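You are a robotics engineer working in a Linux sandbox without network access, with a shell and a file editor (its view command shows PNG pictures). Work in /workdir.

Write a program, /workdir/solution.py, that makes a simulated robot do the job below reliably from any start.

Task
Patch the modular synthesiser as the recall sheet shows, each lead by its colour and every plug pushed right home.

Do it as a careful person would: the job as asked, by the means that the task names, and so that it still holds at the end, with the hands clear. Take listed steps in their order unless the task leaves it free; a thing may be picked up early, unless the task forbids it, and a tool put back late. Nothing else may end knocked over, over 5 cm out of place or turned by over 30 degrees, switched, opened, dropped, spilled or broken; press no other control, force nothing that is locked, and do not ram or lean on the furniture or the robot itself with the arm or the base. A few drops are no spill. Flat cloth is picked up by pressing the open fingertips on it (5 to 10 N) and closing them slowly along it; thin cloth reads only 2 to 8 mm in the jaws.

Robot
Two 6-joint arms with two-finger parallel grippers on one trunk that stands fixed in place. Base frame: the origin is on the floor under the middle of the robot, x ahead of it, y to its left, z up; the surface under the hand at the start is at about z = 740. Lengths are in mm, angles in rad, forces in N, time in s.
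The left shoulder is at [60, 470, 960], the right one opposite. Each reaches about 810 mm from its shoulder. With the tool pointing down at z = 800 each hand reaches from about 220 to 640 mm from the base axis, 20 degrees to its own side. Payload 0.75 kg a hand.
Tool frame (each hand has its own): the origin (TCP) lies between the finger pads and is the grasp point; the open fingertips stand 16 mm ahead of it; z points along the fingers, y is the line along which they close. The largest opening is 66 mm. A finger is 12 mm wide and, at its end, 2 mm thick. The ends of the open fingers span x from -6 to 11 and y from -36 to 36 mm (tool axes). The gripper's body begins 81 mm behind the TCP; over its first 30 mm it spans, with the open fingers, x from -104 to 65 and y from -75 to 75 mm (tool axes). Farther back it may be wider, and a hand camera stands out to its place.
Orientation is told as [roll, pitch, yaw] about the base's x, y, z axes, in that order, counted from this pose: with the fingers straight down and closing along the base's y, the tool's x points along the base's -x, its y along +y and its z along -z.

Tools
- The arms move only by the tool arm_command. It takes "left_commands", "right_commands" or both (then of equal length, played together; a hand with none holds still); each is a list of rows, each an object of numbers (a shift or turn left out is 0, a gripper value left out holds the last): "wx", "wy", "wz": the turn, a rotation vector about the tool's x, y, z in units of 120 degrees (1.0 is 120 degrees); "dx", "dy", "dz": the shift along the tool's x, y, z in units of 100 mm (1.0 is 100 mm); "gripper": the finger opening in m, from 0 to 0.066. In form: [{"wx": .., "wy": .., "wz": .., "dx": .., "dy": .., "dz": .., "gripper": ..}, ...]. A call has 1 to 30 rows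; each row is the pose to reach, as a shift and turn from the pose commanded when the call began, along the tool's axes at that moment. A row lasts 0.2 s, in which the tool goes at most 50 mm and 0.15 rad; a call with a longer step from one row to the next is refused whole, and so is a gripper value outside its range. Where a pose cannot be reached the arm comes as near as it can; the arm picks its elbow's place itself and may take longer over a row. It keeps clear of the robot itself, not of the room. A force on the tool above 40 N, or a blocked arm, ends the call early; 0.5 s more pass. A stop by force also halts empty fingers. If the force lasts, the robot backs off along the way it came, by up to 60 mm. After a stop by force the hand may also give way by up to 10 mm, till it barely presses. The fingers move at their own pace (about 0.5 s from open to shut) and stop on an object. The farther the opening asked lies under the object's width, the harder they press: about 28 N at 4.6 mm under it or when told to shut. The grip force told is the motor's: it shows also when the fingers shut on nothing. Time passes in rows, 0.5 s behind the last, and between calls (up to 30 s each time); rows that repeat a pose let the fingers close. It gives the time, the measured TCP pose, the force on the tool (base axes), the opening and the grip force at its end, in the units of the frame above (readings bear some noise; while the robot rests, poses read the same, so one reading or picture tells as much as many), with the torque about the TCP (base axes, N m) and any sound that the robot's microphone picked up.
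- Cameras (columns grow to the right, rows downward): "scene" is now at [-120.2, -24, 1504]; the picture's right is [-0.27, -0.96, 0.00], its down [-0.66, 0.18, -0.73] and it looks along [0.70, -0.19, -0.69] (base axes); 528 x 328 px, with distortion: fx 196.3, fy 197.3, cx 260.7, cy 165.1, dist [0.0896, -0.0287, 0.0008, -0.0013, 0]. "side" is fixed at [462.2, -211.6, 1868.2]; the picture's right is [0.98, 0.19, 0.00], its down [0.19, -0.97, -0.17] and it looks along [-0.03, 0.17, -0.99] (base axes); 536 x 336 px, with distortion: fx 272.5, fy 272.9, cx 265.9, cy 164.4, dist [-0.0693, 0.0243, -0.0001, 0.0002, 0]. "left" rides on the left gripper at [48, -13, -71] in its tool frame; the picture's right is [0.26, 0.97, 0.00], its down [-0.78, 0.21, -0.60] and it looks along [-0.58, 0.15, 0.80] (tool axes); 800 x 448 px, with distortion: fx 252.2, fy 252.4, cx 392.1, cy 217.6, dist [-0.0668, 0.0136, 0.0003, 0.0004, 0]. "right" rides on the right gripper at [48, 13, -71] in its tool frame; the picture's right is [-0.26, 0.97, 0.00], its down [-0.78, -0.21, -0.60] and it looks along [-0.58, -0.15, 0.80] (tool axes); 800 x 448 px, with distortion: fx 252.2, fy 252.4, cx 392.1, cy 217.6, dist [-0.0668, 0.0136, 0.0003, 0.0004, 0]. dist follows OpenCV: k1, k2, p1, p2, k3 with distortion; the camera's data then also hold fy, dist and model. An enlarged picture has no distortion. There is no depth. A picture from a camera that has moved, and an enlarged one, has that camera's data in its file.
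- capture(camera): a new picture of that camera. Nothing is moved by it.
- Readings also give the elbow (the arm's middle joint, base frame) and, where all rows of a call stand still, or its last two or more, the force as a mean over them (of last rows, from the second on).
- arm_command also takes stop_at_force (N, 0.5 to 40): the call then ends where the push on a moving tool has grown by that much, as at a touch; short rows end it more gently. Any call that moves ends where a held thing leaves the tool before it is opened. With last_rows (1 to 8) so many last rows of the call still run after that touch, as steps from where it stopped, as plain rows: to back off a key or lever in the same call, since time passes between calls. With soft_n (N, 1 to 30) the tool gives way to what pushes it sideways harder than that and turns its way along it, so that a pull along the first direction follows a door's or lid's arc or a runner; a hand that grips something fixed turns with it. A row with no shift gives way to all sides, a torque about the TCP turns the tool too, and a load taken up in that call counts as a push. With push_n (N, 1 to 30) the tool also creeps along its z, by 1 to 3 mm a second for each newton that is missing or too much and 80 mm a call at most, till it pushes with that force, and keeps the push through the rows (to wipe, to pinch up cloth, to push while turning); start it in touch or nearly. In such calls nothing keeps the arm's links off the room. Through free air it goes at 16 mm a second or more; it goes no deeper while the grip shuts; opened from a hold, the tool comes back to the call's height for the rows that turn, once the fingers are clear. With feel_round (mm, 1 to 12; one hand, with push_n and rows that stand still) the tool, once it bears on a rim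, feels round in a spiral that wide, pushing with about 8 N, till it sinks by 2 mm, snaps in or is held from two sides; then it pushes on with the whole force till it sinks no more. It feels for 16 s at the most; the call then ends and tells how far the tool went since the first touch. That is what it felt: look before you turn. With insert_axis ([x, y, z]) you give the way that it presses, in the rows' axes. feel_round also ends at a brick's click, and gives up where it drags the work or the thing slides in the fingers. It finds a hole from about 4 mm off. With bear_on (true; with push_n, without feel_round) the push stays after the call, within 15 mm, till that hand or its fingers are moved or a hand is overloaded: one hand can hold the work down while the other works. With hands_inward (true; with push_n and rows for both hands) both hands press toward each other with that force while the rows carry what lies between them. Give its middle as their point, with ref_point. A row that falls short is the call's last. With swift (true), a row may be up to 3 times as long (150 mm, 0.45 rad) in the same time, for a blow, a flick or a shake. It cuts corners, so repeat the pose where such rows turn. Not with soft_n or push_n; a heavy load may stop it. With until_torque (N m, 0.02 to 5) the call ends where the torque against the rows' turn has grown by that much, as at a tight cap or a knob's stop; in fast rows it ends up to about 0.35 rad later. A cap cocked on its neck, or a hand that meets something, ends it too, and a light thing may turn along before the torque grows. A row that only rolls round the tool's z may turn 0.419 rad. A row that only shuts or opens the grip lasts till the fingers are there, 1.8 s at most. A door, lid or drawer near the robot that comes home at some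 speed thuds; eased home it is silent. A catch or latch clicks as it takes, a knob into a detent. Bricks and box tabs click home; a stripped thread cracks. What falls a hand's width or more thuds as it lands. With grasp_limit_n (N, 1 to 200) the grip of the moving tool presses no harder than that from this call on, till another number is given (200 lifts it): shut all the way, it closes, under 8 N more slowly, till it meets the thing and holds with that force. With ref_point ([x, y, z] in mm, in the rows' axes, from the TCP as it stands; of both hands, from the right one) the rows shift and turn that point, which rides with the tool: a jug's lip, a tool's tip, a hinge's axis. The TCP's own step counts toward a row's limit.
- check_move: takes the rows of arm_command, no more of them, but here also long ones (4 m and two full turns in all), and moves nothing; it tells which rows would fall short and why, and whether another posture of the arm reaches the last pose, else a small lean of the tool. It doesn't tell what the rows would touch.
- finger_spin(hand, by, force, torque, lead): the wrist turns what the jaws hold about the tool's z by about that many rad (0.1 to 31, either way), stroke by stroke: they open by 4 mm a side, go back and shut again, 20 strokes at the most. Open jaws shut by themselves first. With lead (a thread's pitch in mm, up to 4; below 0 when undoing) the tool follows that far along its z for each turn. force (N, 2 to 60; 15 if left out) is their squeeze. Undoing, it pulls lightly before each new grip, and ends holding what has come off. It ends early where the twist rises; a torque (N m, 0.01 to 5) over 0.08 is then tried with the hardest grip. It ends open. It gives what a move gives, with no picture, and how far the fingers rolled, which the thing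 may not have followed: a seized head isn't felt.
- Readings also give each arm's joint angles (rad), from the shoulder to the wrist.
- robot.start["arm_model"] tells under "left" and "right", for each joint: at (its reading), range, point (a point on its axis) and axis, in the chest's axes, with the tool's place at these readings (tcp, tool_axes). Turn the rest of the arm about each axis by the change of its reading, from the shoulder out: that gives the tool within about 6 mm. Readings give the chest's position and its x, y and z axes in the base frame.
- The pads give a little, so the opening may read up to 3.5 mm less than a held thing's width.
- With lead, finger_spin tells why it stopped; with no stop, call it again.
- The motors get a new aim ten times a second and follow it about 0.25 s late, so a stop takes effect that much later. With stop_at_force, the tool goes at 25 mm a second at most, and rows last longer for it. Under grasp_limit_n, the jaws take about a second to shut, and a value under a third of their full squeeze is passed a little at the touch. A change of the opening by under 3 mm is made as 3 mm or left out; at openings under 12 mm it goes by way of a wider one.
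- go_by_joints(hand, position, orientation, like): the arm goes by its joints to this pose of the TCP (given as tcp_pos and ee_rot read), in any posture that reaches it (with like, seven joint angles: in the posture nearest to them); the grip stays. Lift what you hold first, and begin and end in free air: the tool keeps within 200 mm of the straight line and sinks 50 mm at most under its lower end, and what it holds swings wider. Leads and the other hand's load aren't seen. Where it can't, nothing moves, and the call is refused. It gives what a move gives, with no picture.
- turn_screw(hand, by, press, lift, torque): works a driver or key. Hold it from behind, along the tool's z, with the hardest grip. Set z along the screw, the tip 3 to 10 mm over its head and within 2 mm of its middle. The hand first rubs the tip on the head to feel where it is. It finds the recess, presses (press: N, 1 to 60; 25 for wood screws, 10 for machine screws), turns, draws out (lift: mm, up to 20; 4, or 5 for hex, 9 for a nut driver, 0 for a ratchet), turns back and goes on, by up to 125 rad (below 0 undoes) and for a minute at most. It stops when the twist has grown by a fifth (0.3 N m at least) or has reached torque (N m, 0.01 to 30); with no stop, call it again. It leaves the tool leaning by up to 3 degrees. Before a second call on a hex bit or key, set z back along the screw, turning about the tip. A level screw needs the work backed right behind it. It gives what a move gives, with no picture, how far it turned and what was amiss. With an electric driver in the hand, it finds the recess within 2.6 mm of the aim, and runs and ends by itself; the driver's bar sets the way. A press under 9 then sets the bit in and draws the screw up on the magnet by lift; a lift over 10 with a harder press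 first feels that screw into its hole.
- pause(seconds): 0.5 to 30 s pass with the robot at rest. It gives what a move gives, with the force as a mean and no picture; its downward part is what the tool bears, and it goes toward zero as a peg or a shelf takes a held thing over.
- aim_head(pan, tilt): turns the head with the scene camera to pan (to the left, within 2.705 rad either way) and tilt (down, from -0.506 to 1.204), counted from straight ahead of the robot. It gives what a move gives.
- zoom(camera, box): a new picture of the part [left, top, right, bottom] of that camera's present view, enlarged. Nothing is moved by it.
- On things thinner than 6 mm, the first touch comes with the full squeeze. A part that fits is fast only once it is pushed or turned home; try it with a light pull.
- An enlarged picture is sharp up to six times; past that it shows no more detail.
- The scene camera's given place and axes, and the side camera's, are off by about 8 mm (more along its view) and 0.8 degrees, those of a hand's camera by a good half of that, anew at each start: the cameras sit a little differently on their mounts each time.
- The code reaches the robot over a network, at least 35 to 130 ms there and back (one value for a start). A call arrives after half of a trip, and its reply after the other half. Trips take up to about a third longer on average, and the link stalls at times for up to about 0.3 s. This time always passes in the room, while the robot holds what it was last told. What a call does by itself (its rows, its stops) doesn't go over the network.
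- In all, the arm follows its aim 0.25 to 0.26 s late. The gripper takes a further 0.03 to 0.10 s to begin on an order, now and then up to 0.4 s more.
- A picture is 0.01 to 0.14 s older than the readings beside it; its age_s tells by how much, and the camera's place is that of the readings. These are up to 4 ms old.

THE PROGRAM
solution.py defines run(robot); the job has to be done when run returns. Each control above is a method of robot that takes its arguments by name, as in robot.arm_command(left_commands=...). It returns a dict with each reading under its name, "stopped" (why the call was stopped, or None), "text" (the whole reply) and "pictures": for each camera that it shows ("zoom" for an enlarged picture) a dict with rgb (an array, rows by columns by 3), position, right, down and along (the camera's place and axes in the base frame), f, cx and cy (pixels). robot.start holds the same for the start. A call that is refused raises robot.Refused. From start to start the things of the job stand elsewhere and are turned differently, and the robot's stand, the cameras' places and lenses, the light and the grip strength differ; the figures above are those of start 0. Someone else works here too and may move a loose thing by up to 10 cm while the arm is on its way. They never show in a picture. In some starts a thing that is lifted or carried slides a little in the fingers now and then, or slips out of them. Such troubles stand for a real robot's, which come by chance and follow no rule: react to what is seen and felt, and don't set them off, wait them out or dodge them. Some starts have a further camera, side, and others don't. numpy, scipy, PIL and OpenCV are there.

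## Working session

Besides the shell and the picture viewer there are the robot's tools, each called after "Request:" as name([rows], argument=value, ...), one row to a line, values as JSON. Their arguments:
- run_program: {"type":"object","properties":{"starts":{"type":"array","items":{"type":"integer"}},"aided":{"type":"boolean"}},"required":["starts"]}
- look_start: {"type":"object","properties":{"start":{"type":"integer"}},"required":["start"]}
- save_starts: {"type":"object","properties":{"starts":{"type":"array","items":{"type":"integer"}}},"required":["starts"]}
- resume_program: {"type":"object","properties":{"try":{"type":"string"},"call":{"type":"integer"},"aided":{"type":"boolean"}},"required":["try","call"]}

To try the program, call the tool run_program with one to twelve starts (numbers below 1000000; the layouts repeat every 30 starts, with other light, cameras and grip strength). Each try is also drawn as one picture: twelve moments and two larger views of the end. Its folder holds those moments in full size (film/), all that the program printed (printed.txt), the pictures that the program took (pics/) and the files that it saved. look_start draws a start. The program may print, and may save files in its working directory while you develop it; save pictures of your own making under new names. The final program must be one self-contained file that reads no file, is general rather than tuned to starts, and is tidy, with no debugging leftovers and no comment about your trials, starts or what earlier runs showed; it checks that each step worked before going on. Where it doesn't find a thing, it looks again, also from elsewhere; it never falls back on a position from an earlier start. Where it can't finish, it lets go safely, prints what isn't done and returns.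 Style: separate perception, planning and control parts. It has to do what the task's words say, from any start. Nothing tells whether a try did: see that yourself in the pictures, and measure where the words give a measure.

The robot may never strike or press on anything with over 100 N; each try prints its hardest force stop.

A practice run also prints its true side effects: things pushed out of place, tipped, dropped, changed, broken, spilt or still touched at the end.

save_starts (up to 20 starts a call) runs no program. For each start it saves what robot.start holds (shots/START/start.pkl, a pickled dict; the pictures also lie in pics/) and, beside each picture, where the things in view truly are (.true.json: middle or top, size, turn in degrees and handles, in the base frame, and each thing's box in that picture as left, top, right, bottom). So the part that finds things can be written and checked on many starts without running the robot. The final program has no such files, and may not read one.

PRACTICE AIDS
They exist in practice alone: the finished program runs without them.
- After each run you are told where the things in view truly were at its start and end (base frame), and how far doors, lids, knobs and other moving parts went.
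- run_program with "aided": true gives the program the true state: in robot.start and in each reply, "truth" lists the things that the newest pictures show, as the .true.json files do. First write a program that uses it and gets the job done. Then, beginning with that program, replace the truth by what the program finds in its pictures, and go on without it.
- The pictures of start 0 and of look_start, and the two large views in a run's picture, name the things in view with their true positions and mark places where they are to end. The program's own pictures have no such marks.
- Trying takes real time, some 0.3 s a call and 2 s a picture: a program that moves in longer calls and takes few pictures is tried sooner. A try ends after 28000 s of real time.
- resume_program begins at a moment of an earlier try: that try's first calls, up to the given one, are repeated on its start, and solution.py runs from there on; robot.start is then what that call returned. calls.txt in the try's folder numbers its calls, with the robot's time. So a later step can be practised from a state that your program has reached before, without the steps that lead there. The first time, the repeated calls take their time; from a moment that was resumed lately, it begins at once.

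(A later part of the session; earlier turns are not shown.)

View /workdir/tmp/ov0.png

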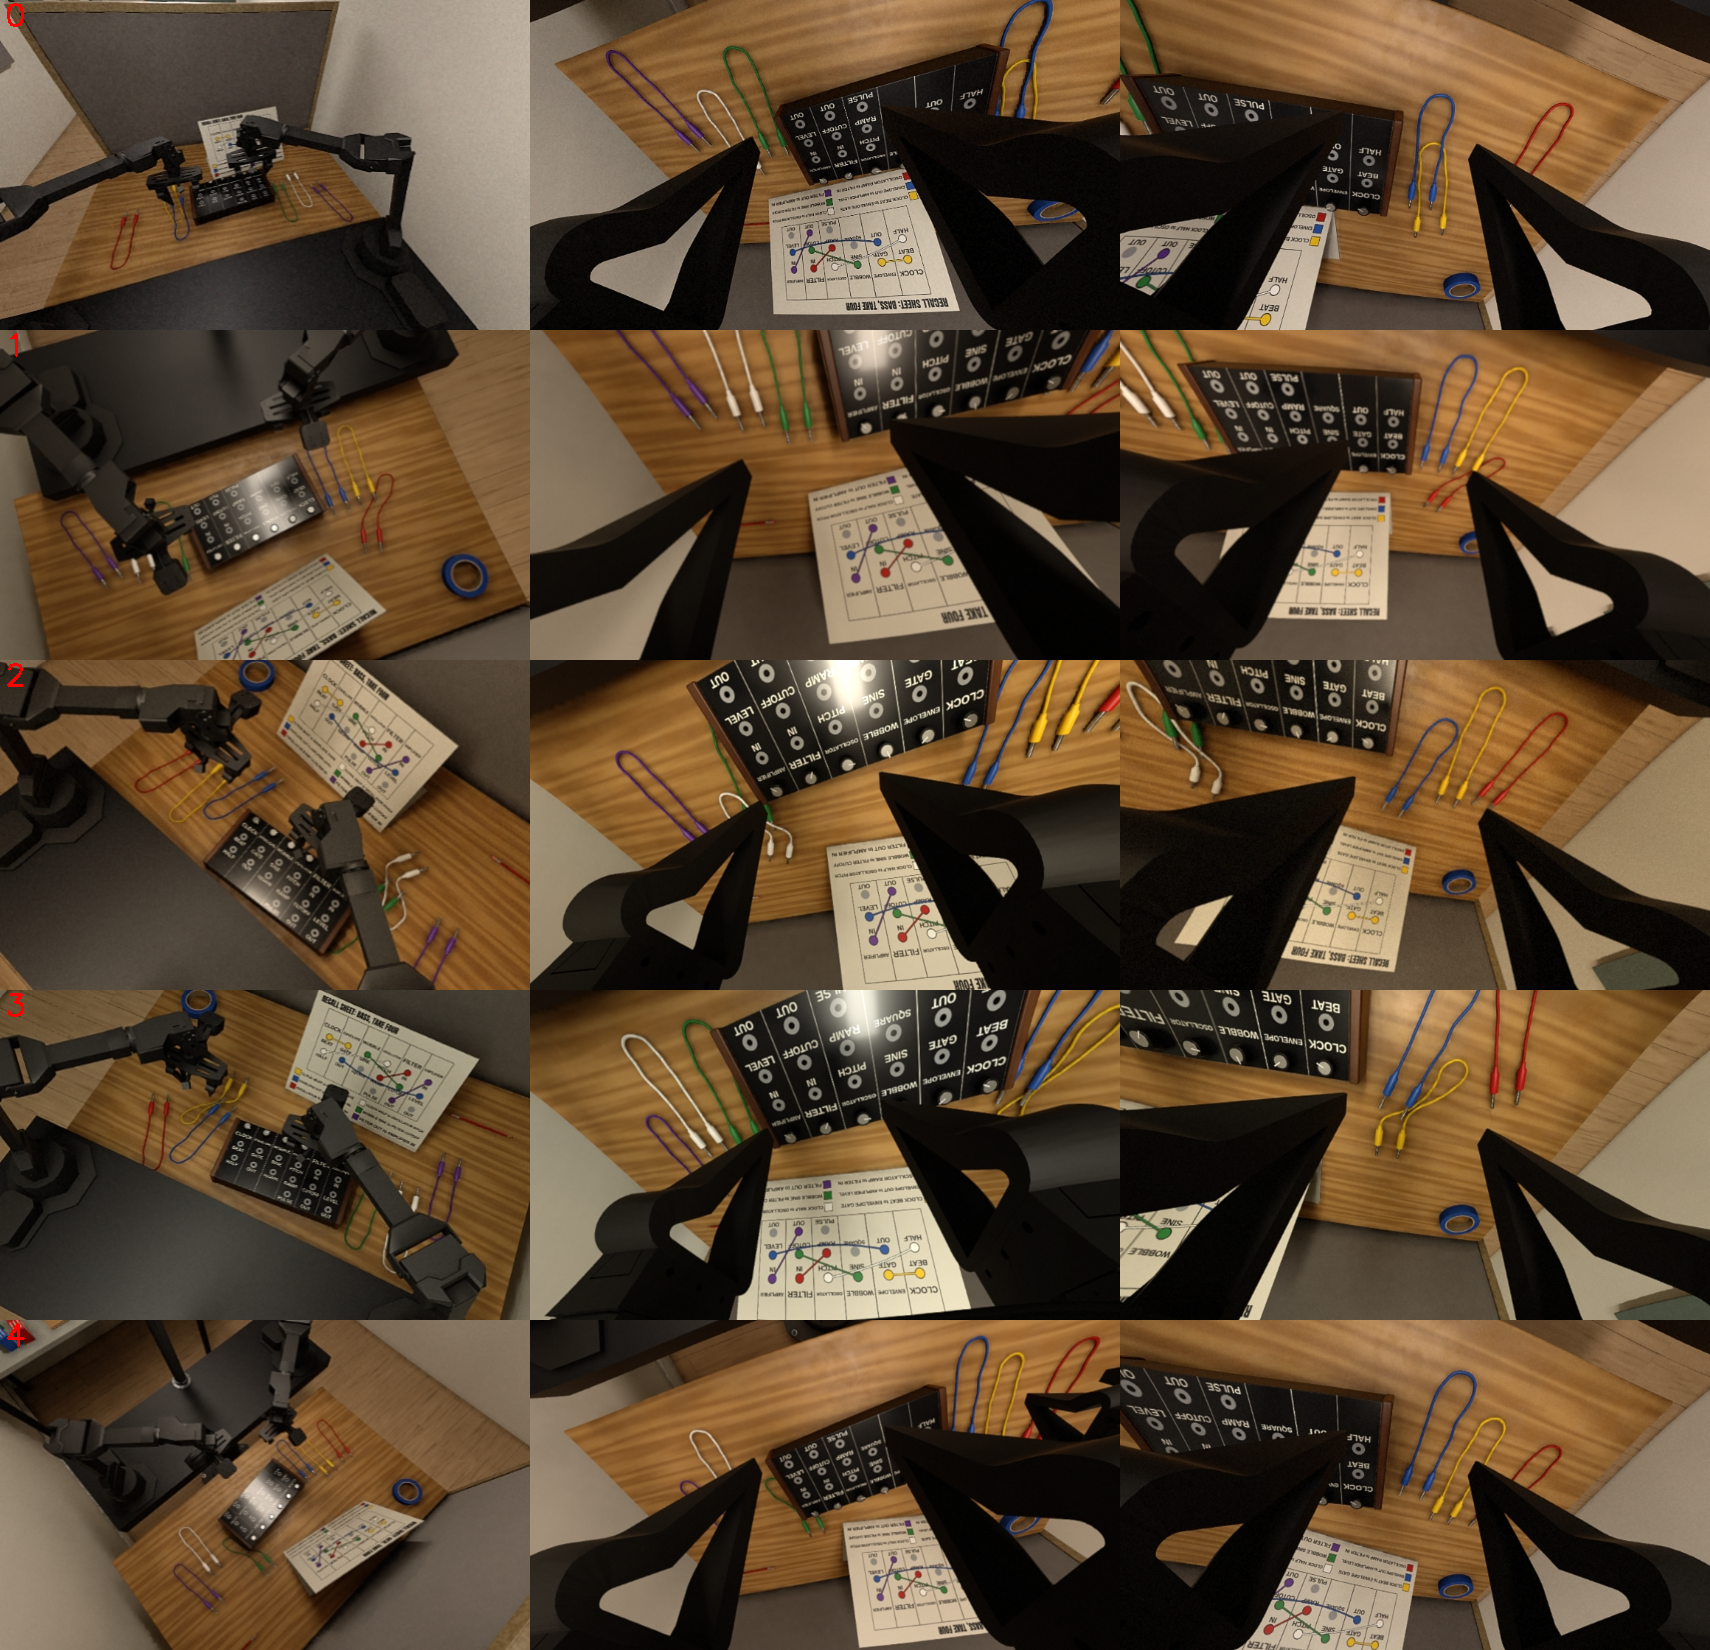

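View /workdir/tmp/ov2.png

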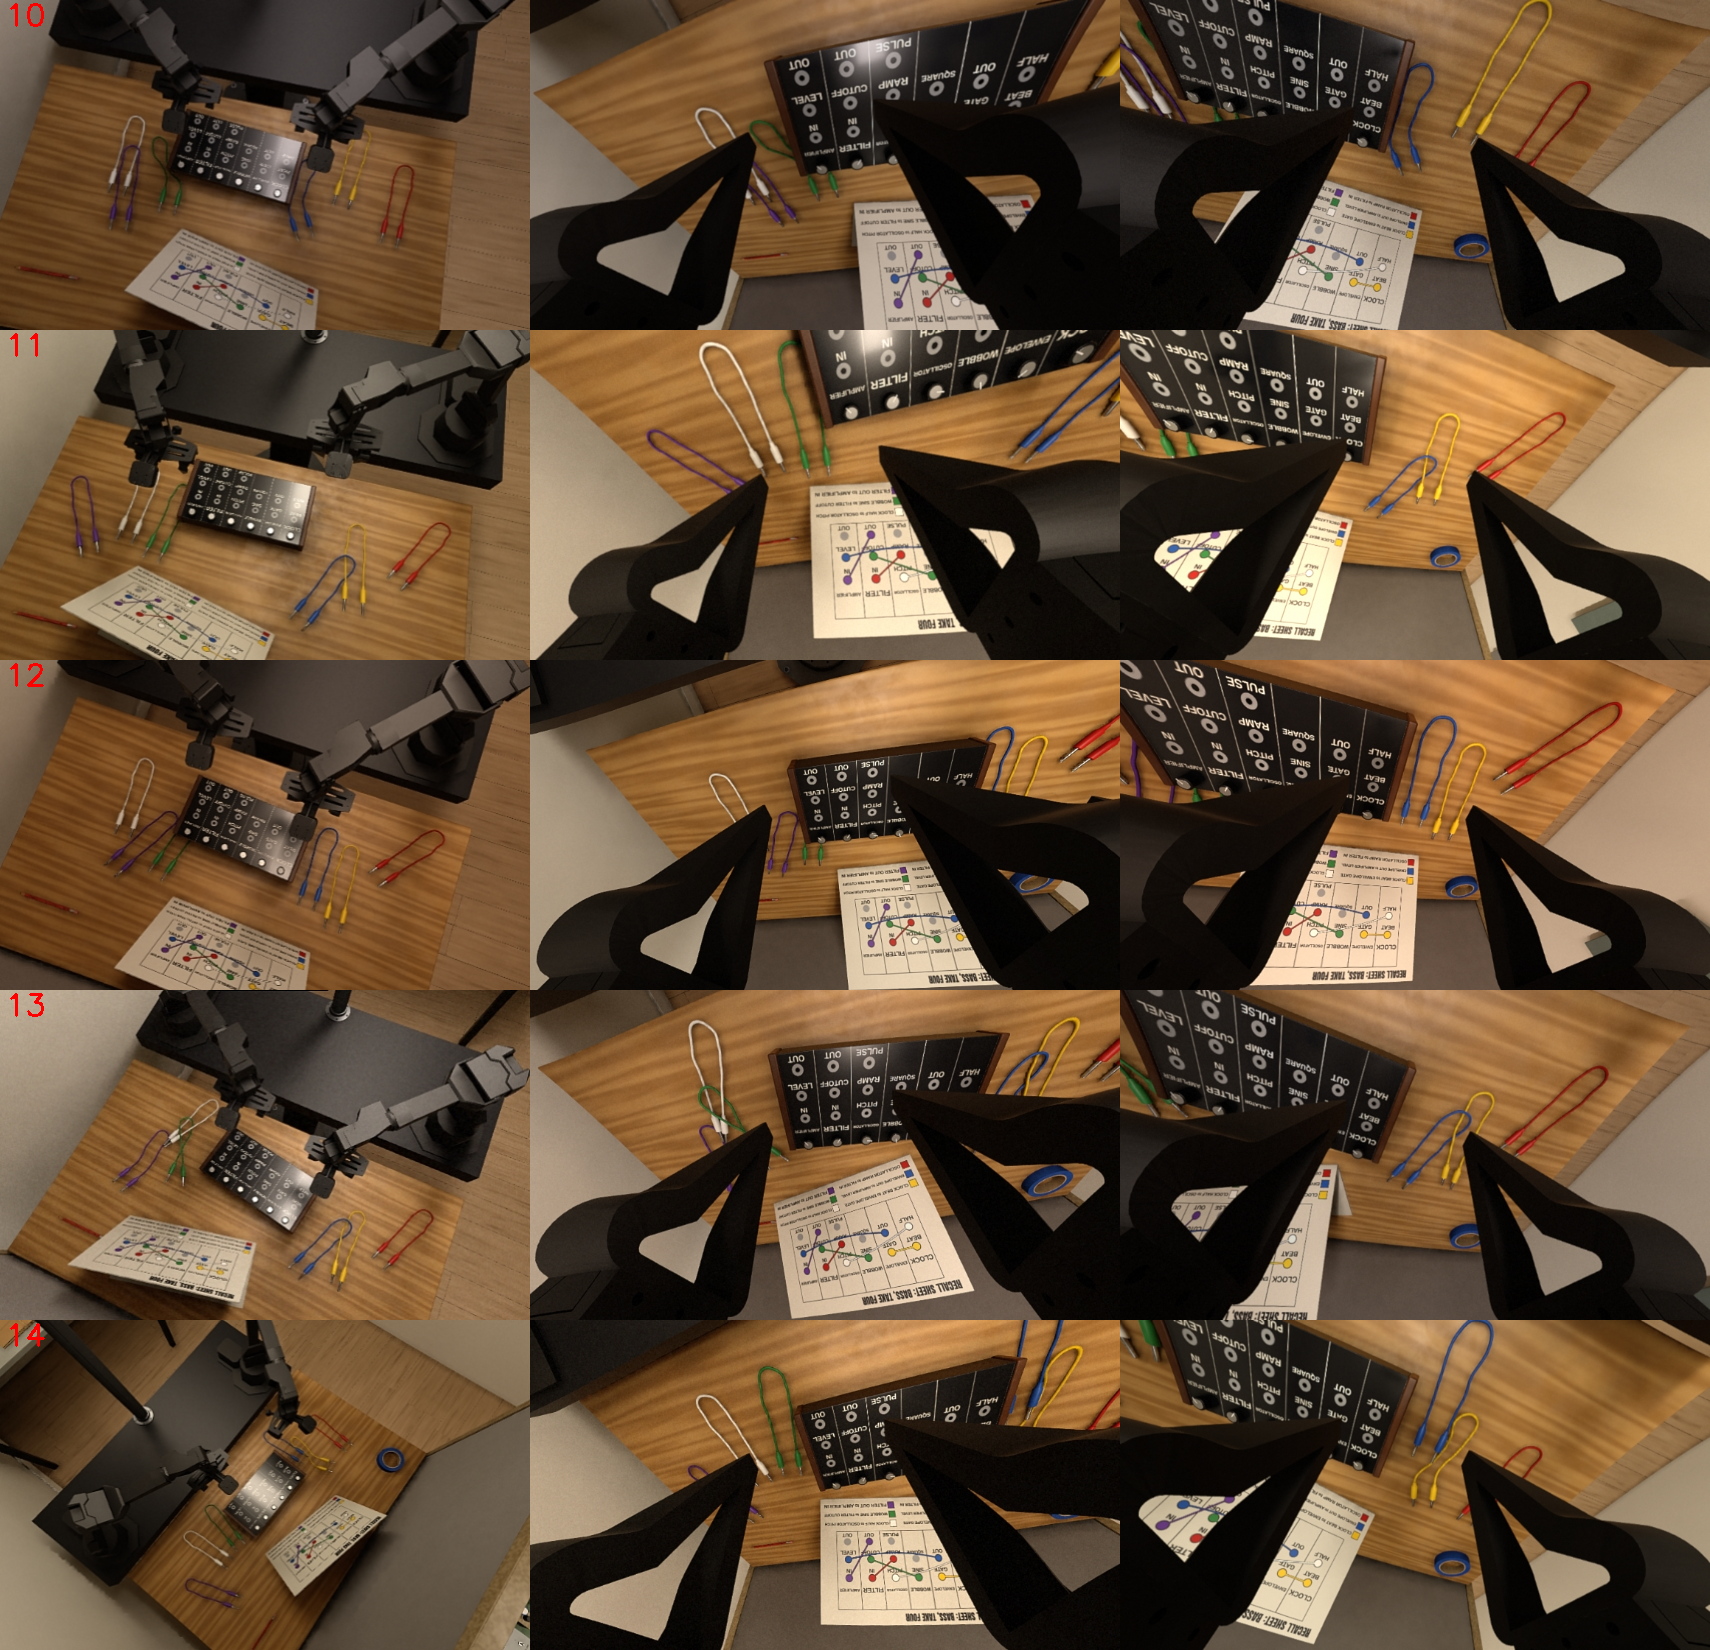

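```bash
cd /workdir; cat > tmp/m2.py <<'E'
import pickle, numpy as np
from scipy.spatial.transform import Rotation as Ro
np.set_printoptions(precision=2,suppress=True,linewidth=200)
R0=np.diag([-1.,1,-1])
for i in range(30):
    s=pickle.load(open(f'shots/{i}/start.pkl','rb'))
    o=f'{i}'
    for h in ['left','right']:
        p=s['pictures'][h]
        R=Ro.from_euler('xyz',s[h+'_ee_rot']).as_matrix()@R0
        o+=f" {h[0]} pos {R.T@(p['position']-s[h+'_tcp_pos'])} al {R.T@p['along']} rt {R.T@p['right']} f {p['f']} |"
    print(o, p['model'], p['dist'])
for i in range(30):
    s=pickle.load(open(f'shots/{i}/start.pkl','rb'))
    p=s['pictures']['scene'];q=s['pictures']['side']
    print(i,p['position'],p['along'],p['f'],p['model'],'|',q['position'],q['f'], s['left_ee_rot'])
E
python3 tmp/m2.py
```

```text
0 l pos [ 48.92 -12.86 -70.97] al [-0.58  0.15  0.8 ] rt [0.26 0.97 0.  ] f 252.2 | r pos [ 48.12  12.54 -70.66] al [-0.58 -0.15  0.8 ] rt [-0.26  0.97  0.  ] f 252.2 | radial [-0.07  0.01  0.    0.    0.  ]
1 l pos [ 48.11 -12.25 -70.85] al [-0.58  0.15  0.8 ] rt [0.26 0.97 0.  ] f 252.2 | r pos [ 48.34  12.36 -70.82] al [-0.58 -0.15  0.8 ] rt [-0.26  0.97  0.  ] f 252.2 | radial [-0.07  0.01  0.    0.    0.  ]
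2 l pos [ 48.44 -12.86 -70.84] al [-0.58  0.15  0.8 ] rt [0.26 0.97 0.  ] f 252.2 | r pos [ 47.95  12.44 -70.76] al [-0.58 -0.15  0.8 ] rt [-0.25  0.97  0.  ] f 252.2 | radial [-0.07  0.01  0.    0.    0.  ]
3 l pos [ 48.21 -12.16 -71.14] al [-0.58  0.15  0.8 ] rt [0.26 0.97 0.  ] f 252.2 | r pos [ 48.38  13.01 -70.64] al [-0.58 -0.15  0.8 ] rt [-0.26  0.97 -0.  ] f 252.2 | radial [-0.07  0.01  0.    0.    0.  ]
4 l pos [ 48.58 -12.47 -70.76] al [-0.58  0.15  0.8 ] rt [ 0.26  0.97 -0.  ] f 252.2 | r pos [ 48.51  12.54 -70.85] al [-0.58 -0.15  0.8 ] rt [-0.25  0.97  0.  ] f 252.2 | radial [-0.07  0.01  0.    0.    0.  ]
5 l pos [ 47.74 -12.29 -70.76] al [-0.58  0.15  0.8 ] rt [ 0.26  0.97 -0.  ] f 252.2 | r pos [ 48.09  12.96 -70.84] al [-0.58 -0.15  0.8 ] rt [-0.26  0.97 -0.  ] f 252.2 | radial [-0.07  0.01  0.    0.    0.  ]
6 l pos [ 48.79 -12.68 -70.6 ] al [-0.58  0.15  0.8 ] rt [0.25 0.97 0.  ] f 252.2 | r pos [ 48.19  12.31 -70.74] al [-0.58 -0.15  0.8 ] rt [-0.26  0.97 -0.  ] f 252.2 | radial [-0.07  0.01  0.    0.    0.  ]
7 l pos [ 48.71 -12.16 -70.98] al [-0.58  0.15  0.8 ] rt [ 0.26  0.97 -0.  ] f 252.2 | r pos [ 48.1  12.5 -70.8] al [-0.58 -0.15  0.8 ] rt [-0.25  0.97  0.  ] f 252.2 | radial [-0.07  0.01  0.    0.    0.  ]
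8 l pos [ 47.68 -13.44 -70.81] al [-0.58  0.15  0.8 ] rt [0.26 0.97 0.  ] f 252.2 | r pos [ 47.58  12.9  -70.75] al [-0.58 -0.15  0.8 ] rt [-0.26  0.97 -0.  ] f 252.2 | radial [-0.07  0.01  0.    0.    0.  ]
9 l pos [ 47.1  -12.4  -70.82] al [-0.58  0.15  0.8 ] rt [ 0.25  0.97 -0.  ] f 252.2 | r pos [ 47.92  13.2  -70.6 ] al [-0.58 -0.15  0.8 ] rt [-0.26  0.97 -0.  ] f 252.2 | radial [-0.07  0.01  0.    0.    0.  ]
10 l pos [ 48.88 -12.76 -71.04] al [-0.58  0.15  0.8 ] rt [0.26 0.97 0.  ] f 252.2 | r pos [ 47.85  12.27 -70.47] al [-0.58 -0.15  0.8 ] rt [-0.25  0.97  0.  ] f 252.2 | radial [-0.07  0.01  0.    0.    0.  ]
11 l pos [ 48.34 -12.06 -70.93] al [-0.58  0.15  0.8 ] rt [0.26 0.97 0.  ] f 252.2 | r pos [ 48.09  12.75 -70.45] al [-0.58 -0.15  0.8 ] rt [-0.26  0.97 -0.  ] f 252.2 | radial [-0.07  0.01  0.    0.    0.  ]
12 l pos [ 49.01 -12.6  -70.91] al [-0.58  0.15  0.8 ] rt [ 0.26  0.97 -0.  ] f 252.2 | r pos [ 48.36  12.49 -70.82] al [-0.58 -0.15  0.8 ] rt [-0.26  0.97  0.  ] f 252.2 | radial [-0.07  0.01  0.    0.    0.  ]
13 l pos [ 48.6  -11.99 -70.98] al [-0.58  0.15  0.8 ] rt [ 0.25  0.97 -0.  ] f 252.2 | r pos [ 48.25  12.57 -70.87] al [-0.58 -0.15  0.8 ] rt [-0.26  0.97  0.  ] f 252.2 | radial [-0.07  0.01  0.    0.    0.  ]
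14 l pos [ 47.12 -12.8  -70.81] al [-0.58  0.15  0.8 ] rt [0.25 0.97 0.  ] f 252.2 | r pos [ 47.74  12.59 -70.68] al [-0.58 -0.15  0.8 ] rt [-0.26  0.97  0.  ] f 252.2 | radial [-0.07  0.01  0.    0.    0.  ]
15 l pos [ 47.49 -11.98 -70.87] al [-0.58  0.15  0.8 ] rt [ 0.26  0.97 -0.  ] f 252.2 | r pos [ 48.37  12.93 -70.66] al [-0.57 -0.15  0.8 ] rt [-0.26  0.97  0.  ] f 252.2 | radial [-0.07  0.01  0.    0.    0.  ]
16 l pos [ 48.55 -12.14 -70.64] al [-0.58  0.15  0.8 ] rt [ 0.26  0.97 -0.  ] f 252.2 | r pos [ 48.42  12.86 -70.79] al [-0.58 -0.15  0.8 ] rt [-0.26  0.97  0.  ] f 252.2 | radial [-0.07  0.01  0.    0.    0.  ]
17 l pos [ 47.39 -13.11 -70.88] al [-0.58  0.15  0.8 ] rt [0.26 0.97 0.  ] f 252.2 | r pos [ 47.83  12.81 -70.43] al [-0.58 -0.15  0.8 ] rt [-0.25  0.97  0.  ] f 252.2 | radial [-0.07  0.01  0.    0.    0.  ]
18 l pos [ 48.65 -12.61 -70.84] al [-0.58  0.15  0.8 ] rt [ 0.25  0.97 -0.  ] f 252.2 | r pos [ 47.91  12.44 -70.55] al [-0.58 -0.15  0.8 ] rt [-0.26  0.97  0.  ] f 252.2 | radial [-0.07  0.01  0.    0.    0.  ]
19 l pos [ 48.78 -13.4  -70.98] al [-0.58  0.15  0.8 ] rt [ 0.25  0.97 -0.  ] f 252.2 | r pos [ 47.62  12.44 -70.36] al [-0.58 -0.15  0.8 ] rt [-0.26  0.97  0.  ] f 252.2 | radial [-0.07  0.01  0.    0.    0.  ]
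20 l pos [ 47.93 -12.29 -70.83] al [-0.58  0.15  0.8 ] rt [ 0.26  0.97 -0.  ] f 252.2 | r pos [ 48.33  13.1  -70.58] al [-0.58 -0.15  0.8 ] rt [-0.26  0.97 -0.  ] f 252.2 | radial [-0.07  0.01  0.    0.    0.  ]
21 l pos [ 48.74 -12.2  -70.66] al [-0.58  0.15  0.8 ] rt [ 0.26  0.97 -0.  ] f 252.2 | r pos [ 48.38  12.39 -70.79] al [-0.58 -0.15  0.8 ] rt [-0.26  0.97 -0.  ] f 252.2 | radial [-0.07  0.01  0.    0.    0.  ]
22 l pos [ 47.64 -11.64 -70.87] al [-0.58  0.15  0.8 ] rt [0.26 0.97 0.  ] f 252.2 | r pos [ 48.58  12.96 -70.78] al [-0.58 -0.15  0.8 ] rt [-0.26  0.97 -0.  ] f 252.2 | radial [-0.07  0.01  0.    0.    0.  ]
23 l pos [ 47.43 -12.25 -71.03] al [-0.58  0.15  0.8 ] rt [ 0.26  0.97 -0.  ] f 252.2 | r pos [ 48.01  12.97 -70.75] al [-0.58 -0.15  0.8 ] rt [-0.26  0.97 -0.  ] f 252.2 | radial [-0.07  0.01  0.    0.    0.  ]
24 l pos [ 48.08 -13.5  -70.74] al [-0.58  0.15  0.8 ] rt [ 0.26  0.97 -0.  ] f 252.2 | r pos [ 47.82  12.71 -70.65] al [-0.58 -0.15  0.8 ] rt [-0.25  0.97 -0.  ] f 252.2 | radial [-0.07  0.01  0.    0.    0.  ]
25 l pos [ 47.58 -13.14 -70.91] al [-0.58  0.15  0.8 ] rt [0.26 0.97 0.  ] f 252.2 | r pos [ 47.89  13.06 -70.65] al [-0.58 -0.15  0.8 ] rt [-0.26  0.97  0.  ] f 252.2 | radial [-0.07  0.01  0.    0.    0.  ]
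26 l pos [ 47.13 -12.2  -70.96] al [-0.58  0.15  0.8 ] rt [0.26 0.97 0.  ] f 252.2 | r pos [ 48.08  12.92 -70.64] al [-0.58 -0.15  0.8 ] rt [-0.26  0.97  0.  ] f 252.2 | radial [-0.07  0.01  0.    0.    0.  ]
27 l pos [ 48.91 -12.9  -70.91] al [-0.58  0.15  0.8 ] rt [0.26 0.97 0.  ] f 252.2 | r pos [ 48.05  12.41 -70.64] al [-0.58 -0.15  0.8 ] rt [-0.26  0.97 -0.  ] f 252.2 | radial [-0.07  0.01  0.    0.    0.  ]
28 l pos [ 47.58 -13.65 -70.98] al [-0.58  0.15  0.8 ] rt [ 0.26  0.97 -0.  ] f 252.2 | r pos [ 47.77  12.76 -70.8 ] al [-0.58 -0.15  0.8 ] rt [-0.26  0.97  0.  ] f 252.2 | radial [-0.07  0.01  0.    0.    0.  ]
29 l pos [ 47.04 -12.84 -71.01] al [-0.58  0.15  0.8 ] rt [ 0.26  0.97 -0.  ] f 252.2 | r pos [ 48.01  12.99 -70.92] al [-0.58 -0.15  0.8 ] rt [-0.26  0.97 -0.  ] f 252.2 | radial [-0.07  0.01  0.    0.    0.  ]
0 [-120.2  -24.  1504. ] [ 0.7  -0.19 -0.69] 196.3 radial | [ 462.2 -211.6 1868.2] 272.5 [0.018, 0.014, -0.005]
1 [ 557.8 -147.9 1840.2] [-0.18  0.07 -0.98] 379.6 radial | [-197.   543.8 1279.2] 425.6 [0.021, 0.011, -0.005]
2 [  49.7 -210.5 1812.8] [ 0.29  0.26 -0.92] 424.6 radial | [ 635.8  165.2 1807.2] 350.0 [0.016, 0.014, -0.004]
3 [ -28.8 -156.5 1853. ] [ 0.32  0.15 -0.93] 417.0 radial | [ 579.4 -325.4 1852.9] 262.3 [0.016, 0.016, -0.002]
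4 [ 667.7 -258.  1868.6] [-0.2   0.19 -0.96] 255.5 radial | [ 282.6  791.7 1316.5] 350.5 [0.018, 0.012, -0.005]
5 [ -12.8   52.3 1810.5] [ 0.3  -0.11 -0.95] 374.6 radial | [ 681.    37.5 1810.6] 404.3 [0.017, 0.014, -0.004]
6 [ 531.6 -273.5 1858.4] [-0.13  0.19 -0.97] 281.4 radial | [-554.3 1277.3 1563.1] 425.6 [0.018, 0.009, -0.003]
7 [ 595.6 -387.6 1828.3] [-0.19  0.29 -0.94] 276.0 radial | [-320.8  419.5 1323.4] 425.6 [0.016, 0.015, -0.004]
8 [ 572.8 -336.2 1877.2] [-0.17  0.24 -0.96] 286.7 radial | [  67.6  862.4 1260. ] 362.6 [0.019, 0.016, -0.004]
9 [ 741.3  -60.1 1838. ] [-0.28  0.13 -0.95] 307.2 radial | [  99.7   25.5 1838.1] 425.6 [0.007, 0.021, 0.0]
10 [ 634.8  109.8 1855.5] [-0.22 -0.04 -0.98] 377.7 radial | [ -26.7 -231.9 1701.1] 407.3 [0.016, 0.016, -0.004]
11 [ 780.7   77.4 1863.1] [-0.35 -0.09 -0.93] 395.2 radial | [ 139.3 -283.5 1863.1] 397.5 [0.016, 0.014, -0.004]
12 [ 570.2  179.9 1878.5] [-0.14 -0.05 -0.99] 387.7 radial | [ 235.4  914.3 1426.3] 315.2 [0.014, 0.016, -0.002]
13 [ 671.7  127.4 1896.1] [-0.24 -0.12 -0.96] 348.1 radial | [-246.5  436.4 1529.4] 425.6 [0.012, 0.016, -0.003]
14 [ 543.5 -108.2 1909.2] [-0.12  0.15 -0.98] 252.2 radial | [ 381.1  875.  1498.4] 320.7 [0.012, 0.016, -0.001]
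15 [ 272.3   53.9 1864.9] [ 0.19  0.03 -0.98] 430.1 radial | [1091.9  205.1 1647.6] 364.5 [0.01, 0.016, -0.004]
16 [ 666.7  136.8 1859. ] [-0.34 -0.11 -0.93] 430.1 radial | [  23.  -226.7 1860.1] 425.6 [0.012, 0.017, -0.004]
17 [ 494.5 -320.9 1862.1] [-0.09  0.29 -0.95] 254.8 radial | [  -4.2  106.9 1862.1] 425.6 [0.018, 0.012, -0.004]
18 [ 464.4 -234.8 1864.7] [-0.08  0.19 -0.98] 267.0 radial | [-510.2  609.3 1647.6] 425.6 [0.016, 0.014, -0.003]
19 [  95.    85.8 1894.7] [ 0.19 -0.01 -0.98] 420.2 radial | [ 843.3  571.8 1562.2] 351.3 [0.014, 0.017, -0.002]
20 [ 157.5 -185.6 1826.3] [ 0.21  0.22 -0.95] 340.7 radial | [ 746.3   60.  1836.1] 425.6 [0.01, 0.019, -0.002]
21 [ 559.2   26.8 1867.4] [-0.2  -0.08 -0.98] 363.5 radial | [ 169.7 -702.3 1619.1] 372.2 [0.019, 0.01, -0.005]
22 [ 476.6 -236.2 1883.8] [-0.09  0.15 -0.98] 267.7 radial | [-219.3  471.2 1944.2] 425.6 [0.019, 0.014, -0.004]
23 [ 239.   286.7 1969. ] [ 0.17 -0.24 -0.95] 318.5 radial | [ 793.6   14.8 1968.9] 402.8 [-0.016, 0.021, 0.002]
24 [ 834.8 -141.2 1846.4] [-0.39  0.12 -0.91] 346.5 radial | [ 146.5  243.4 1846.1] 318.4 [0.014, 0.016, -0.004]
25 [ 222.6 -188.6 1884.4] [ 0.2   0.12 -0.97] 430.1 radial | [ 835.3 -575.9 1701.4] 294.6 [0.019, 0.016, -0.004]
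26 [  40.1 -317.2 1828.5] [ 0.34  0.21 -0.92] 430.0 radial | [ 743.1 -147.4 1828.4] 425.6 [0.021, 0.011, -0.004]
27 [ 127.3  -75.9 1860.8] [ 0.18  0.11 -0.98] 379.7 radial | [ 814.4  361.2 1649. ] 329.3 [0.014, 0.016, -0.002]
28 [ 571.1   35.  1842.3] [-0.21 -0.06 -0.98] 383.9 radial | [-266.6  390.1 1384.6] 425.6 [0.016, 0.016, -0.004]
29 [ 443.9  -30.7 1883.5] [-0.04 -0.03 -1.  ] 339.8 radial | [ -87.8  320.2 1607.2] 391.9 [0.019, 0.014, -0.004]
```

View /workdir/tmp/ov4.png

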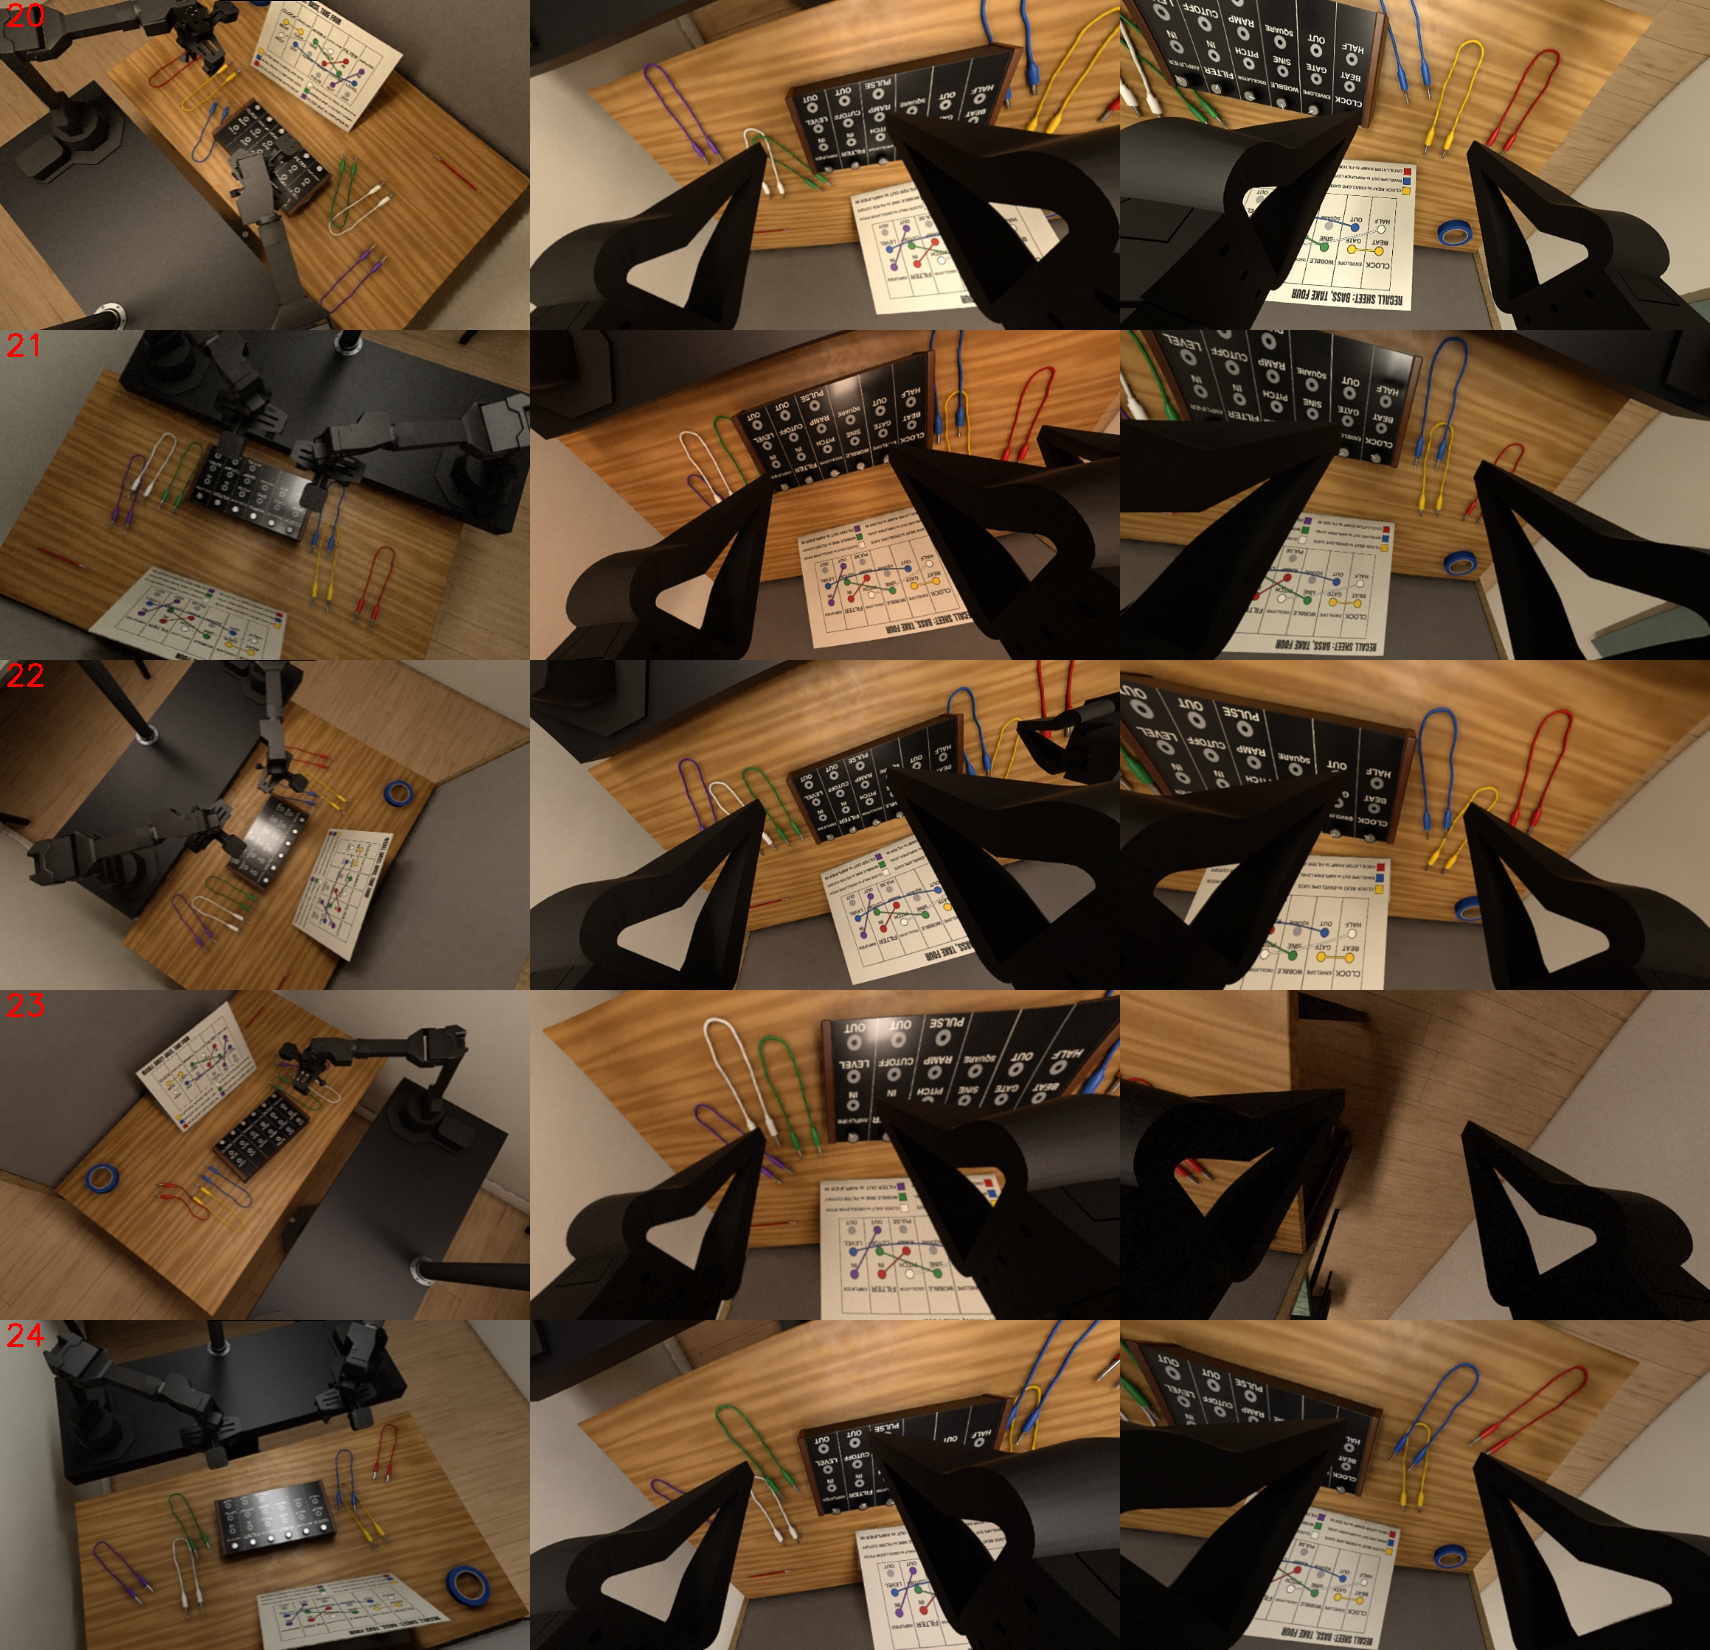

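```bash
cd /workdir; cat > solution.py <<'E'
import numpy as np, pickle, time
from scipy.spatial.transform import Rotation as Ro
R0=np.diag([-1.,1,-1])
LOG=[]
def run(robot):
    s=robot.start
    print([m for m in dir(robot) if not m.startswith('_')])
    def keep(tag,r):
        LOG.append((tag,r)); print('==',tag); print(r['text']); print([k for k in r.keys()], list(r.get('pictures',{}).keys()))
        if 'truth' in r and tag in('a','z'): print(r['truth'])
        return r
    t0=time.time()
    keep('a',robot.go_by_joints(hand='left',position=[350,400,1000],orientation=[0,0,0]))
    keep('b',robot.go_by_joints(hand='right',position=[330,-40,950],orientation=[0,0,0]))
    keep('c',robot.capture(camera='right'))
    keep('z',robot.zoom(camera='right',box=[300,60,560,206]))
    keep('d',robot.arm_command(right_commands=[dict(dz=0.25),dict(dz=0.5,gripper=0.02)]))
    keep('e',robot.check_move(right_commands=[dict(dx=-5.),dict(dz=0.5,wy=0.6)]))
    keep('f',robot.pause(seconds=1))
    keep('g',robot.go_by_joints(hand='right',position=[400,-300,900],orientation=[0,-0.78,0]))
    keep('h',robot.capture(camera='right'))
    keep('i',robot.zoom(camera='side',box=[220,100,340,240]))
    keep('j',robot.go_by_joints(hand='right',position=[400,-50,900],orientation=[0,0.78,0]))
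    keep('k',robot.capture(camera='right'))
    keep('l',robot.zoom(camera='scene',box=[170,90,330,230]))
    print(time.time()-t0)
    pickle.dump(LOG,open('log.pkl','wb'))
E
```

```text
(no output)
```

Request:
run_program(starts=[0], aided=true)

```text
start 0: the program crashed; ended at 8 s after 11 calls; force stops 0; side effects: none; picture: runs/003_start0/film.png
truly, at the start (base frame, mm): yellow patch lead middle [496.0, 216.0, 743.0]; yellow patch plug middle [605.0, 281.0, 747.0], turned 108.0 degrees; yellow patch plug middle [629.0, 224.0, 747.0], turned 102.0 degrees; white patch lead middle [424.0, -382.0, 743.0]; white patch plug middle [550.0, -355.0, 747.0], turned 92.0 degrees; white patch plug middle [551.0, -400.0, 747.0], turned 92.0 degrees; blue patch lead middle [412.0, 184.0, 744.0]; blue patch plug middle [533.0, 229.0, 747.0], turned 101.0 degrees; blue patch plug middle [539.0, 184.0, 747.0], turned 99.0 degrees; green patch lead middle [370.0, -286.0, 743.0]; green patch plug middle [496.0, -264.0, 747.0], turned 89.0 degrees; green patch plug middle [496.0, -309.0, 747.0], turned 89.0 degrees; red patch lead middle [363.0, 387.0, 743.0]; red patch plug middle [489.0, 408.0, 747.0], turned 89.0 degrees; red patch plug middle [488.0, 363.0, 747.0], turned 89.0 degrees; purple patch lead middle [317.0, -510.0, 743.0]
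truly, at the end (base frame, mm): yellow patch lead middle [496.0, 216.0, 743.0]; yellow patch plug middle [605.0, 281.0, 747.0], turned 108.0 degrees; yellow patch plug middle [629.0, 224.0, 747.0], turned 102.0 degrees; white patch lead middle [424.0, -382.0, 743.0]; white patch plug middle [550.0, -355.0, 747.0], turned 92.0 degrees; white patch plug middle [551.0, -400.0, 747.0], turned 92.0 degrees; blue patch lead middle [412.0, 184.0, 744.0]; blue patch plug middle [533.0, 229.0, 747.0], turned 101.0 degrees; blue patch plug middle [539.0, 184.0, 747.0], turned 99.0 degrees; green patch lead middle [370.0, -286.0, 743.0]; green patch plug middle [496.0, -264.0, 747.0], turned 89.0 degrees; green patch plug middle [496.0, -309.0, 747.0], turned 89.0 degrees; red patch lead middle [363.0, 387.0, 743.0]; red patch plug middle [489.0, 408.0, 747.0], turned 89.0 degrees; red patch plug middle [488.0, 363.0, 747.0], turned 89.0 degrees; purple patch lead middle [317.0, -510.0, 743.0]
n, tilt: [-0.271, 0.759]
['stopped', 'text', 't', 'left_tcp_pos', 'left_ee_rot', 'left_contact_force', 'left_mean force', 'left_moment', 'left_finger_gap', 'left_grip_force', 'left_joint angles', 'left_elbow', 'right_tcp_pos', 'right_ee_rot', 'right_contact_force', 'right_mean force', 'right_moment', 'right_finger_gap', 'right_grip_force', 'right_joint angles', 'right_elbow', 'chest position', 'chest axes', 'head pan, tilt', 'truth', 'pictures'] []
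== g
t: 7.7
left_tcp_pos: [349.4, 399.5, 993.4]
left_ee_rot: [0.007, 0.023, 0.0]
left_contact_force: [1.6, 0.1, 0.5]
left_moment: [0.01, 0.02, 0.05]
left_finger_gap: 66.0
left_grip_force: 0.1
left_joint angles: [0.239, -0.159, 0.0, 1.974, -0.002, 1.351, 0.239]
left_elbow: [71.2, 467.1, 1266.0]
right_tcp_pos: [397.8, -299.8, 891.6]
right_ee_rot: [-0.024, -0.759, 0.023]
right_contact_force: [1.4, 1.3, -0.8]
right_moment: [-0.03, 0.03, 0.0]
right_finger_gap: 20.1
right_grip_force: 0.1
right_joint angles: [0.71, 0.012, 0.0, 2.395, -1.346, 0.487, 1.861]
right_elbow: [108.1, -429.1, 1259.0]
chest position: [0.0, -0.1, 959.8]
chest axes: [[1.0, 0.0, 0.0], [0.0, 1.0, 0.0], [0.0, 0.0, 1.0]]
head pan, tilt: [-0.271, 0.759]
['stopped', 'text', 't', 'left_tcp_pos', 'left_ee_rot', 'left_contact_force', 'left_moment', 'left_finger_gap', 'left_grip_force', 'left_joint angles', 'left_elbow', 'right_tcp_pos', 'right_ee_rot', 'right_contact_force', 'right_moment', 'right_finger_gap', 'right_grip_force', 'right_joint angles', 'right_elbow', 'chest position', 'chest axes', 'head pan, tilt', 'truth', 'pictures'] []
== h
taken
['stopped', 'text', 'taken', 'truth', 'pictures'] ['right']
== i
2.35 times; it has an f, cx and cy of its own
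['stopped', 'text', '2.35 times; it has an f, cx and cy of its own', 'truth', 'pictures'] ['zoom']
Traceback (most recent call last):
  File "solution.py", line 23, in run
    keep('j',robot.go_by_joints(hand='right',position=[400,-50,900],orientation=[0,0.78,0]))
             ~~~~~~~~~~~~~~~~~~^^^^^^^^^^^^^^^^^^^^^^^^^^^^^^^^^^^^^^^^^^^^^^^^^^^^^^^^^^^^
Refused: it found no way there; nothing moved
```

```bash
cd /workdir; ls runs/003_start0 runs/003_start0/*/; cat runs/003_start0/calls.txt; grep -v "^left_\|^chest\|^head\|^\['stopped" runs/003_start0/printed.txt | cut -c1-700 | head -90
```

```text
runs/003_start0:
calls.txt
film
film.png
pics
printed.txt
solution.py

runs/003_start0/film/:
00_0s.png
01_0s.png
02_0s.png
03_5s.png
04_5s.png
05_5s.png
06_5s.png
07_5s.png
08_5s.png
09_8s.png
10_8s.png
11_8s.png

runs/003_start0/pics/:
000_left.json
000_left.png
000_right.json
000_right.png
000_scene.json
000_scene.png
000_side.json
000_side.png
003_right.json
003_right.png
004_zoom.json
004_zoom.png
010_right.json
010_right.png
011_zoom.json
011_zoom.png
1 1.6 s go_by_joints
2 2.6 s go_by_joints
3 2.7 s capture
4 2.8 s zoom
5 3.8 s arm_command
6 3.9 s check_move
7 5.4 s pause
8 7.7 s go_by_joints
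9 7.8 s capture
10 7.9 s zoom
['Refused', 'start']
== a
t: 1.6
right_tcp_pos: [330.0, -123.0, 1034.2]
right_ee_rot: [-0.015, 0.016, 0.005]
right_contact_force: [0.6, 0.0, -0.7]
right_moment: [-0.02, -0.01, 0.03]
right_finger_gap: 66.0
right_grip_force: 0.0
right_joint angles: [0.908, 0.295, 0.0, 1.262, 0.003, 1.607, 0.902]
right_elbow: [149.0, -355.9, 1230.1]
[{'name': 'yellow patch lead', 'centre': [496.0, 216.0, 743.0], 'corners': [[595.0, 217.0, 746.0], [571.0, 270.0, 746.0], [416.0, 204.0, 742.0], [428.0, 176.0, 742.0]], 'top_z': 746.0}, {'name': 'yellow patch plug', 'centre': [605.0, 281.0, 747.0], 'size': [14.0, 14.0, 75.0], 'yaw': 108.0, 'tilt': 90, 'foot_top_z': [737.0, 756.0]}, {'name': 'yellow patch plug', 'centre': [629.0, 224.0, 747.0], 'size': [14.0, 14.0, 75.0], 'yaw': 102.0, 'tilt': 90, 'foot_top_z': [737.0, 756.0]}, {'name': 'white patch lead', 'centre': [424.0, -382.0, 743.0], 'corners': [[515.0, -401.0, 746.0], [514.0, -356.0, 746.0], [354.0, -366.0, 742.0], [348.0, -400.0, 742.0]], 'top_z': 746.0}, {'name': 'white patch plug', 
== b
t: 2.6
right_tcp_pos: [327.6, -44.3, 940.8]
right_ee_rot: [-0.021, 0.017, 0.009]
right_contact_force: [-1.6, -2.5, -0.5]
right_moment: [0.01, 0.05, 0.0]
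right_finger_gap: 66.0
right_grip_force: 0.0
right_joint angles: [1.009, 0.567, 0.0, 1.14, 0.003, 1.463, 0.998]
right_elbow: [173.1, -290.9, 1181.0]
== c
taken
== z
2.91 times; it has an f, cx and cy of its own
[{'name': 'yellow patch lead', 'centre': [496.0, 216.0, 743.0], 'corners': [[595.0, 217.0, 746.0], [571.0, 270.0, 746.0], [416.0, 204.0, 742.0], [428.0, 176.0, 742.0]], 'top_z': 746.0}, {'name': 'yellow patch plug', 'centre': [605.0, 281.0, 747.0], 'size': [14.0, 14.0, 75.0], 'yaw': 108.0, 'tilt': 90, 'foot_top_z': [737.0, 756.0]}, {'name': 'yellow patch plug', 'centre': [629.0, 224.0, 747.0], 'size': [14.0, 14.0, 75.0], 'yaw': 102.0, 'tilt': 90, 'foot_top_z': [737.0, 756.0]}, {'name': 'white patch lead', 'centre': [424.0, -382.0, 743.0], 'corners': [[515.0, -401.0, 746.0], [514.0, -356.0, 746.0], [354.0, -366.0, 742.0], [348.0, -400.0, 742.0]], 'top_z': 746.0}, {'name': 'white patch plug', 
== d
t: 3.8
right_tcp_pos: [329.2, -41.1, 895.5]
right_ee_rot: [-0.007, 0.005, 0.0]
right_contact_force: [0.3, 0.7, 1.0]
right_moment: [-0.01, -0.01, -0.03]
right_finger_gap: 20.1
right_grip_force: 0.1
right_joint angles: [1.011, 0.6, 0.0, 1.236, 0.002, 1.314, 1.009]
right_elbow: [176.0, -284.8, 1174.2]
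right joints allow a turn about the tool's z of: [1.92, -4.014]
== e
right hand would fall short: row 1, 2 (row 1: the arm is stretched; short by 367.0 mm and 0.0 rad; no clear posture reaches the last pose from here; it does with the tool turned by [0.157, 0.0, -0.506] rad about the base axes)
== f
t: 5.4
right_tcp_pos: [329.3, -41.6, 893.4]
right_ee_rot: [-0.01, 0.005, 0.002]
right_contact_force: [-1.0, -1.9, 0.9]
right_mean force: [-0.41, -0.6, 0.6]
right_moment: [0.03, 0.01, 0.01]
right_finger_gap: 20.1
right_grip_force: 0.1
right_joint angles: [1.011, 0.604, 0.0, 1.236, 0.0, 1.314, 1.009]
right_elbow: [176.7, -284.1, 1173.0]
== g
t: 7.7
right_tcp_pos: [397.8, -299.8, 891.6]
right_ee_rot: [-0.024, -0.759, 0.023]
right_contact_force: [1.4, 1.3, -0.8]
right_moment: [-0.03, 0.03, 0.0]
right_finger_gap: 20.1
right_grip_force: 0.1
right_joint angles: [0.71, 0.012, 0.0, 2.395, -1.346, 0.487, 1.861]
right_elbow: [108.1, -429.1, 1259.0]
== h
taken
== i
2.35 times; it has an f, cx and cy of its own
Traceback (most recent call last):
  File "solution.py", line 23, in run
    keep('j',robot.go_by_joints(hand='right',position=[400,-50,900],orientation=[0,0.78,0]))
             ~~~~~~~~~~~~~~~~~~^^^^^^^^^^^^^^^^^^^^^^^^^^^^^^^^^^^^^^^^^^^^^^^^^^^^^^^^^^^^
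Refused: it found no way there; nothing moved
```

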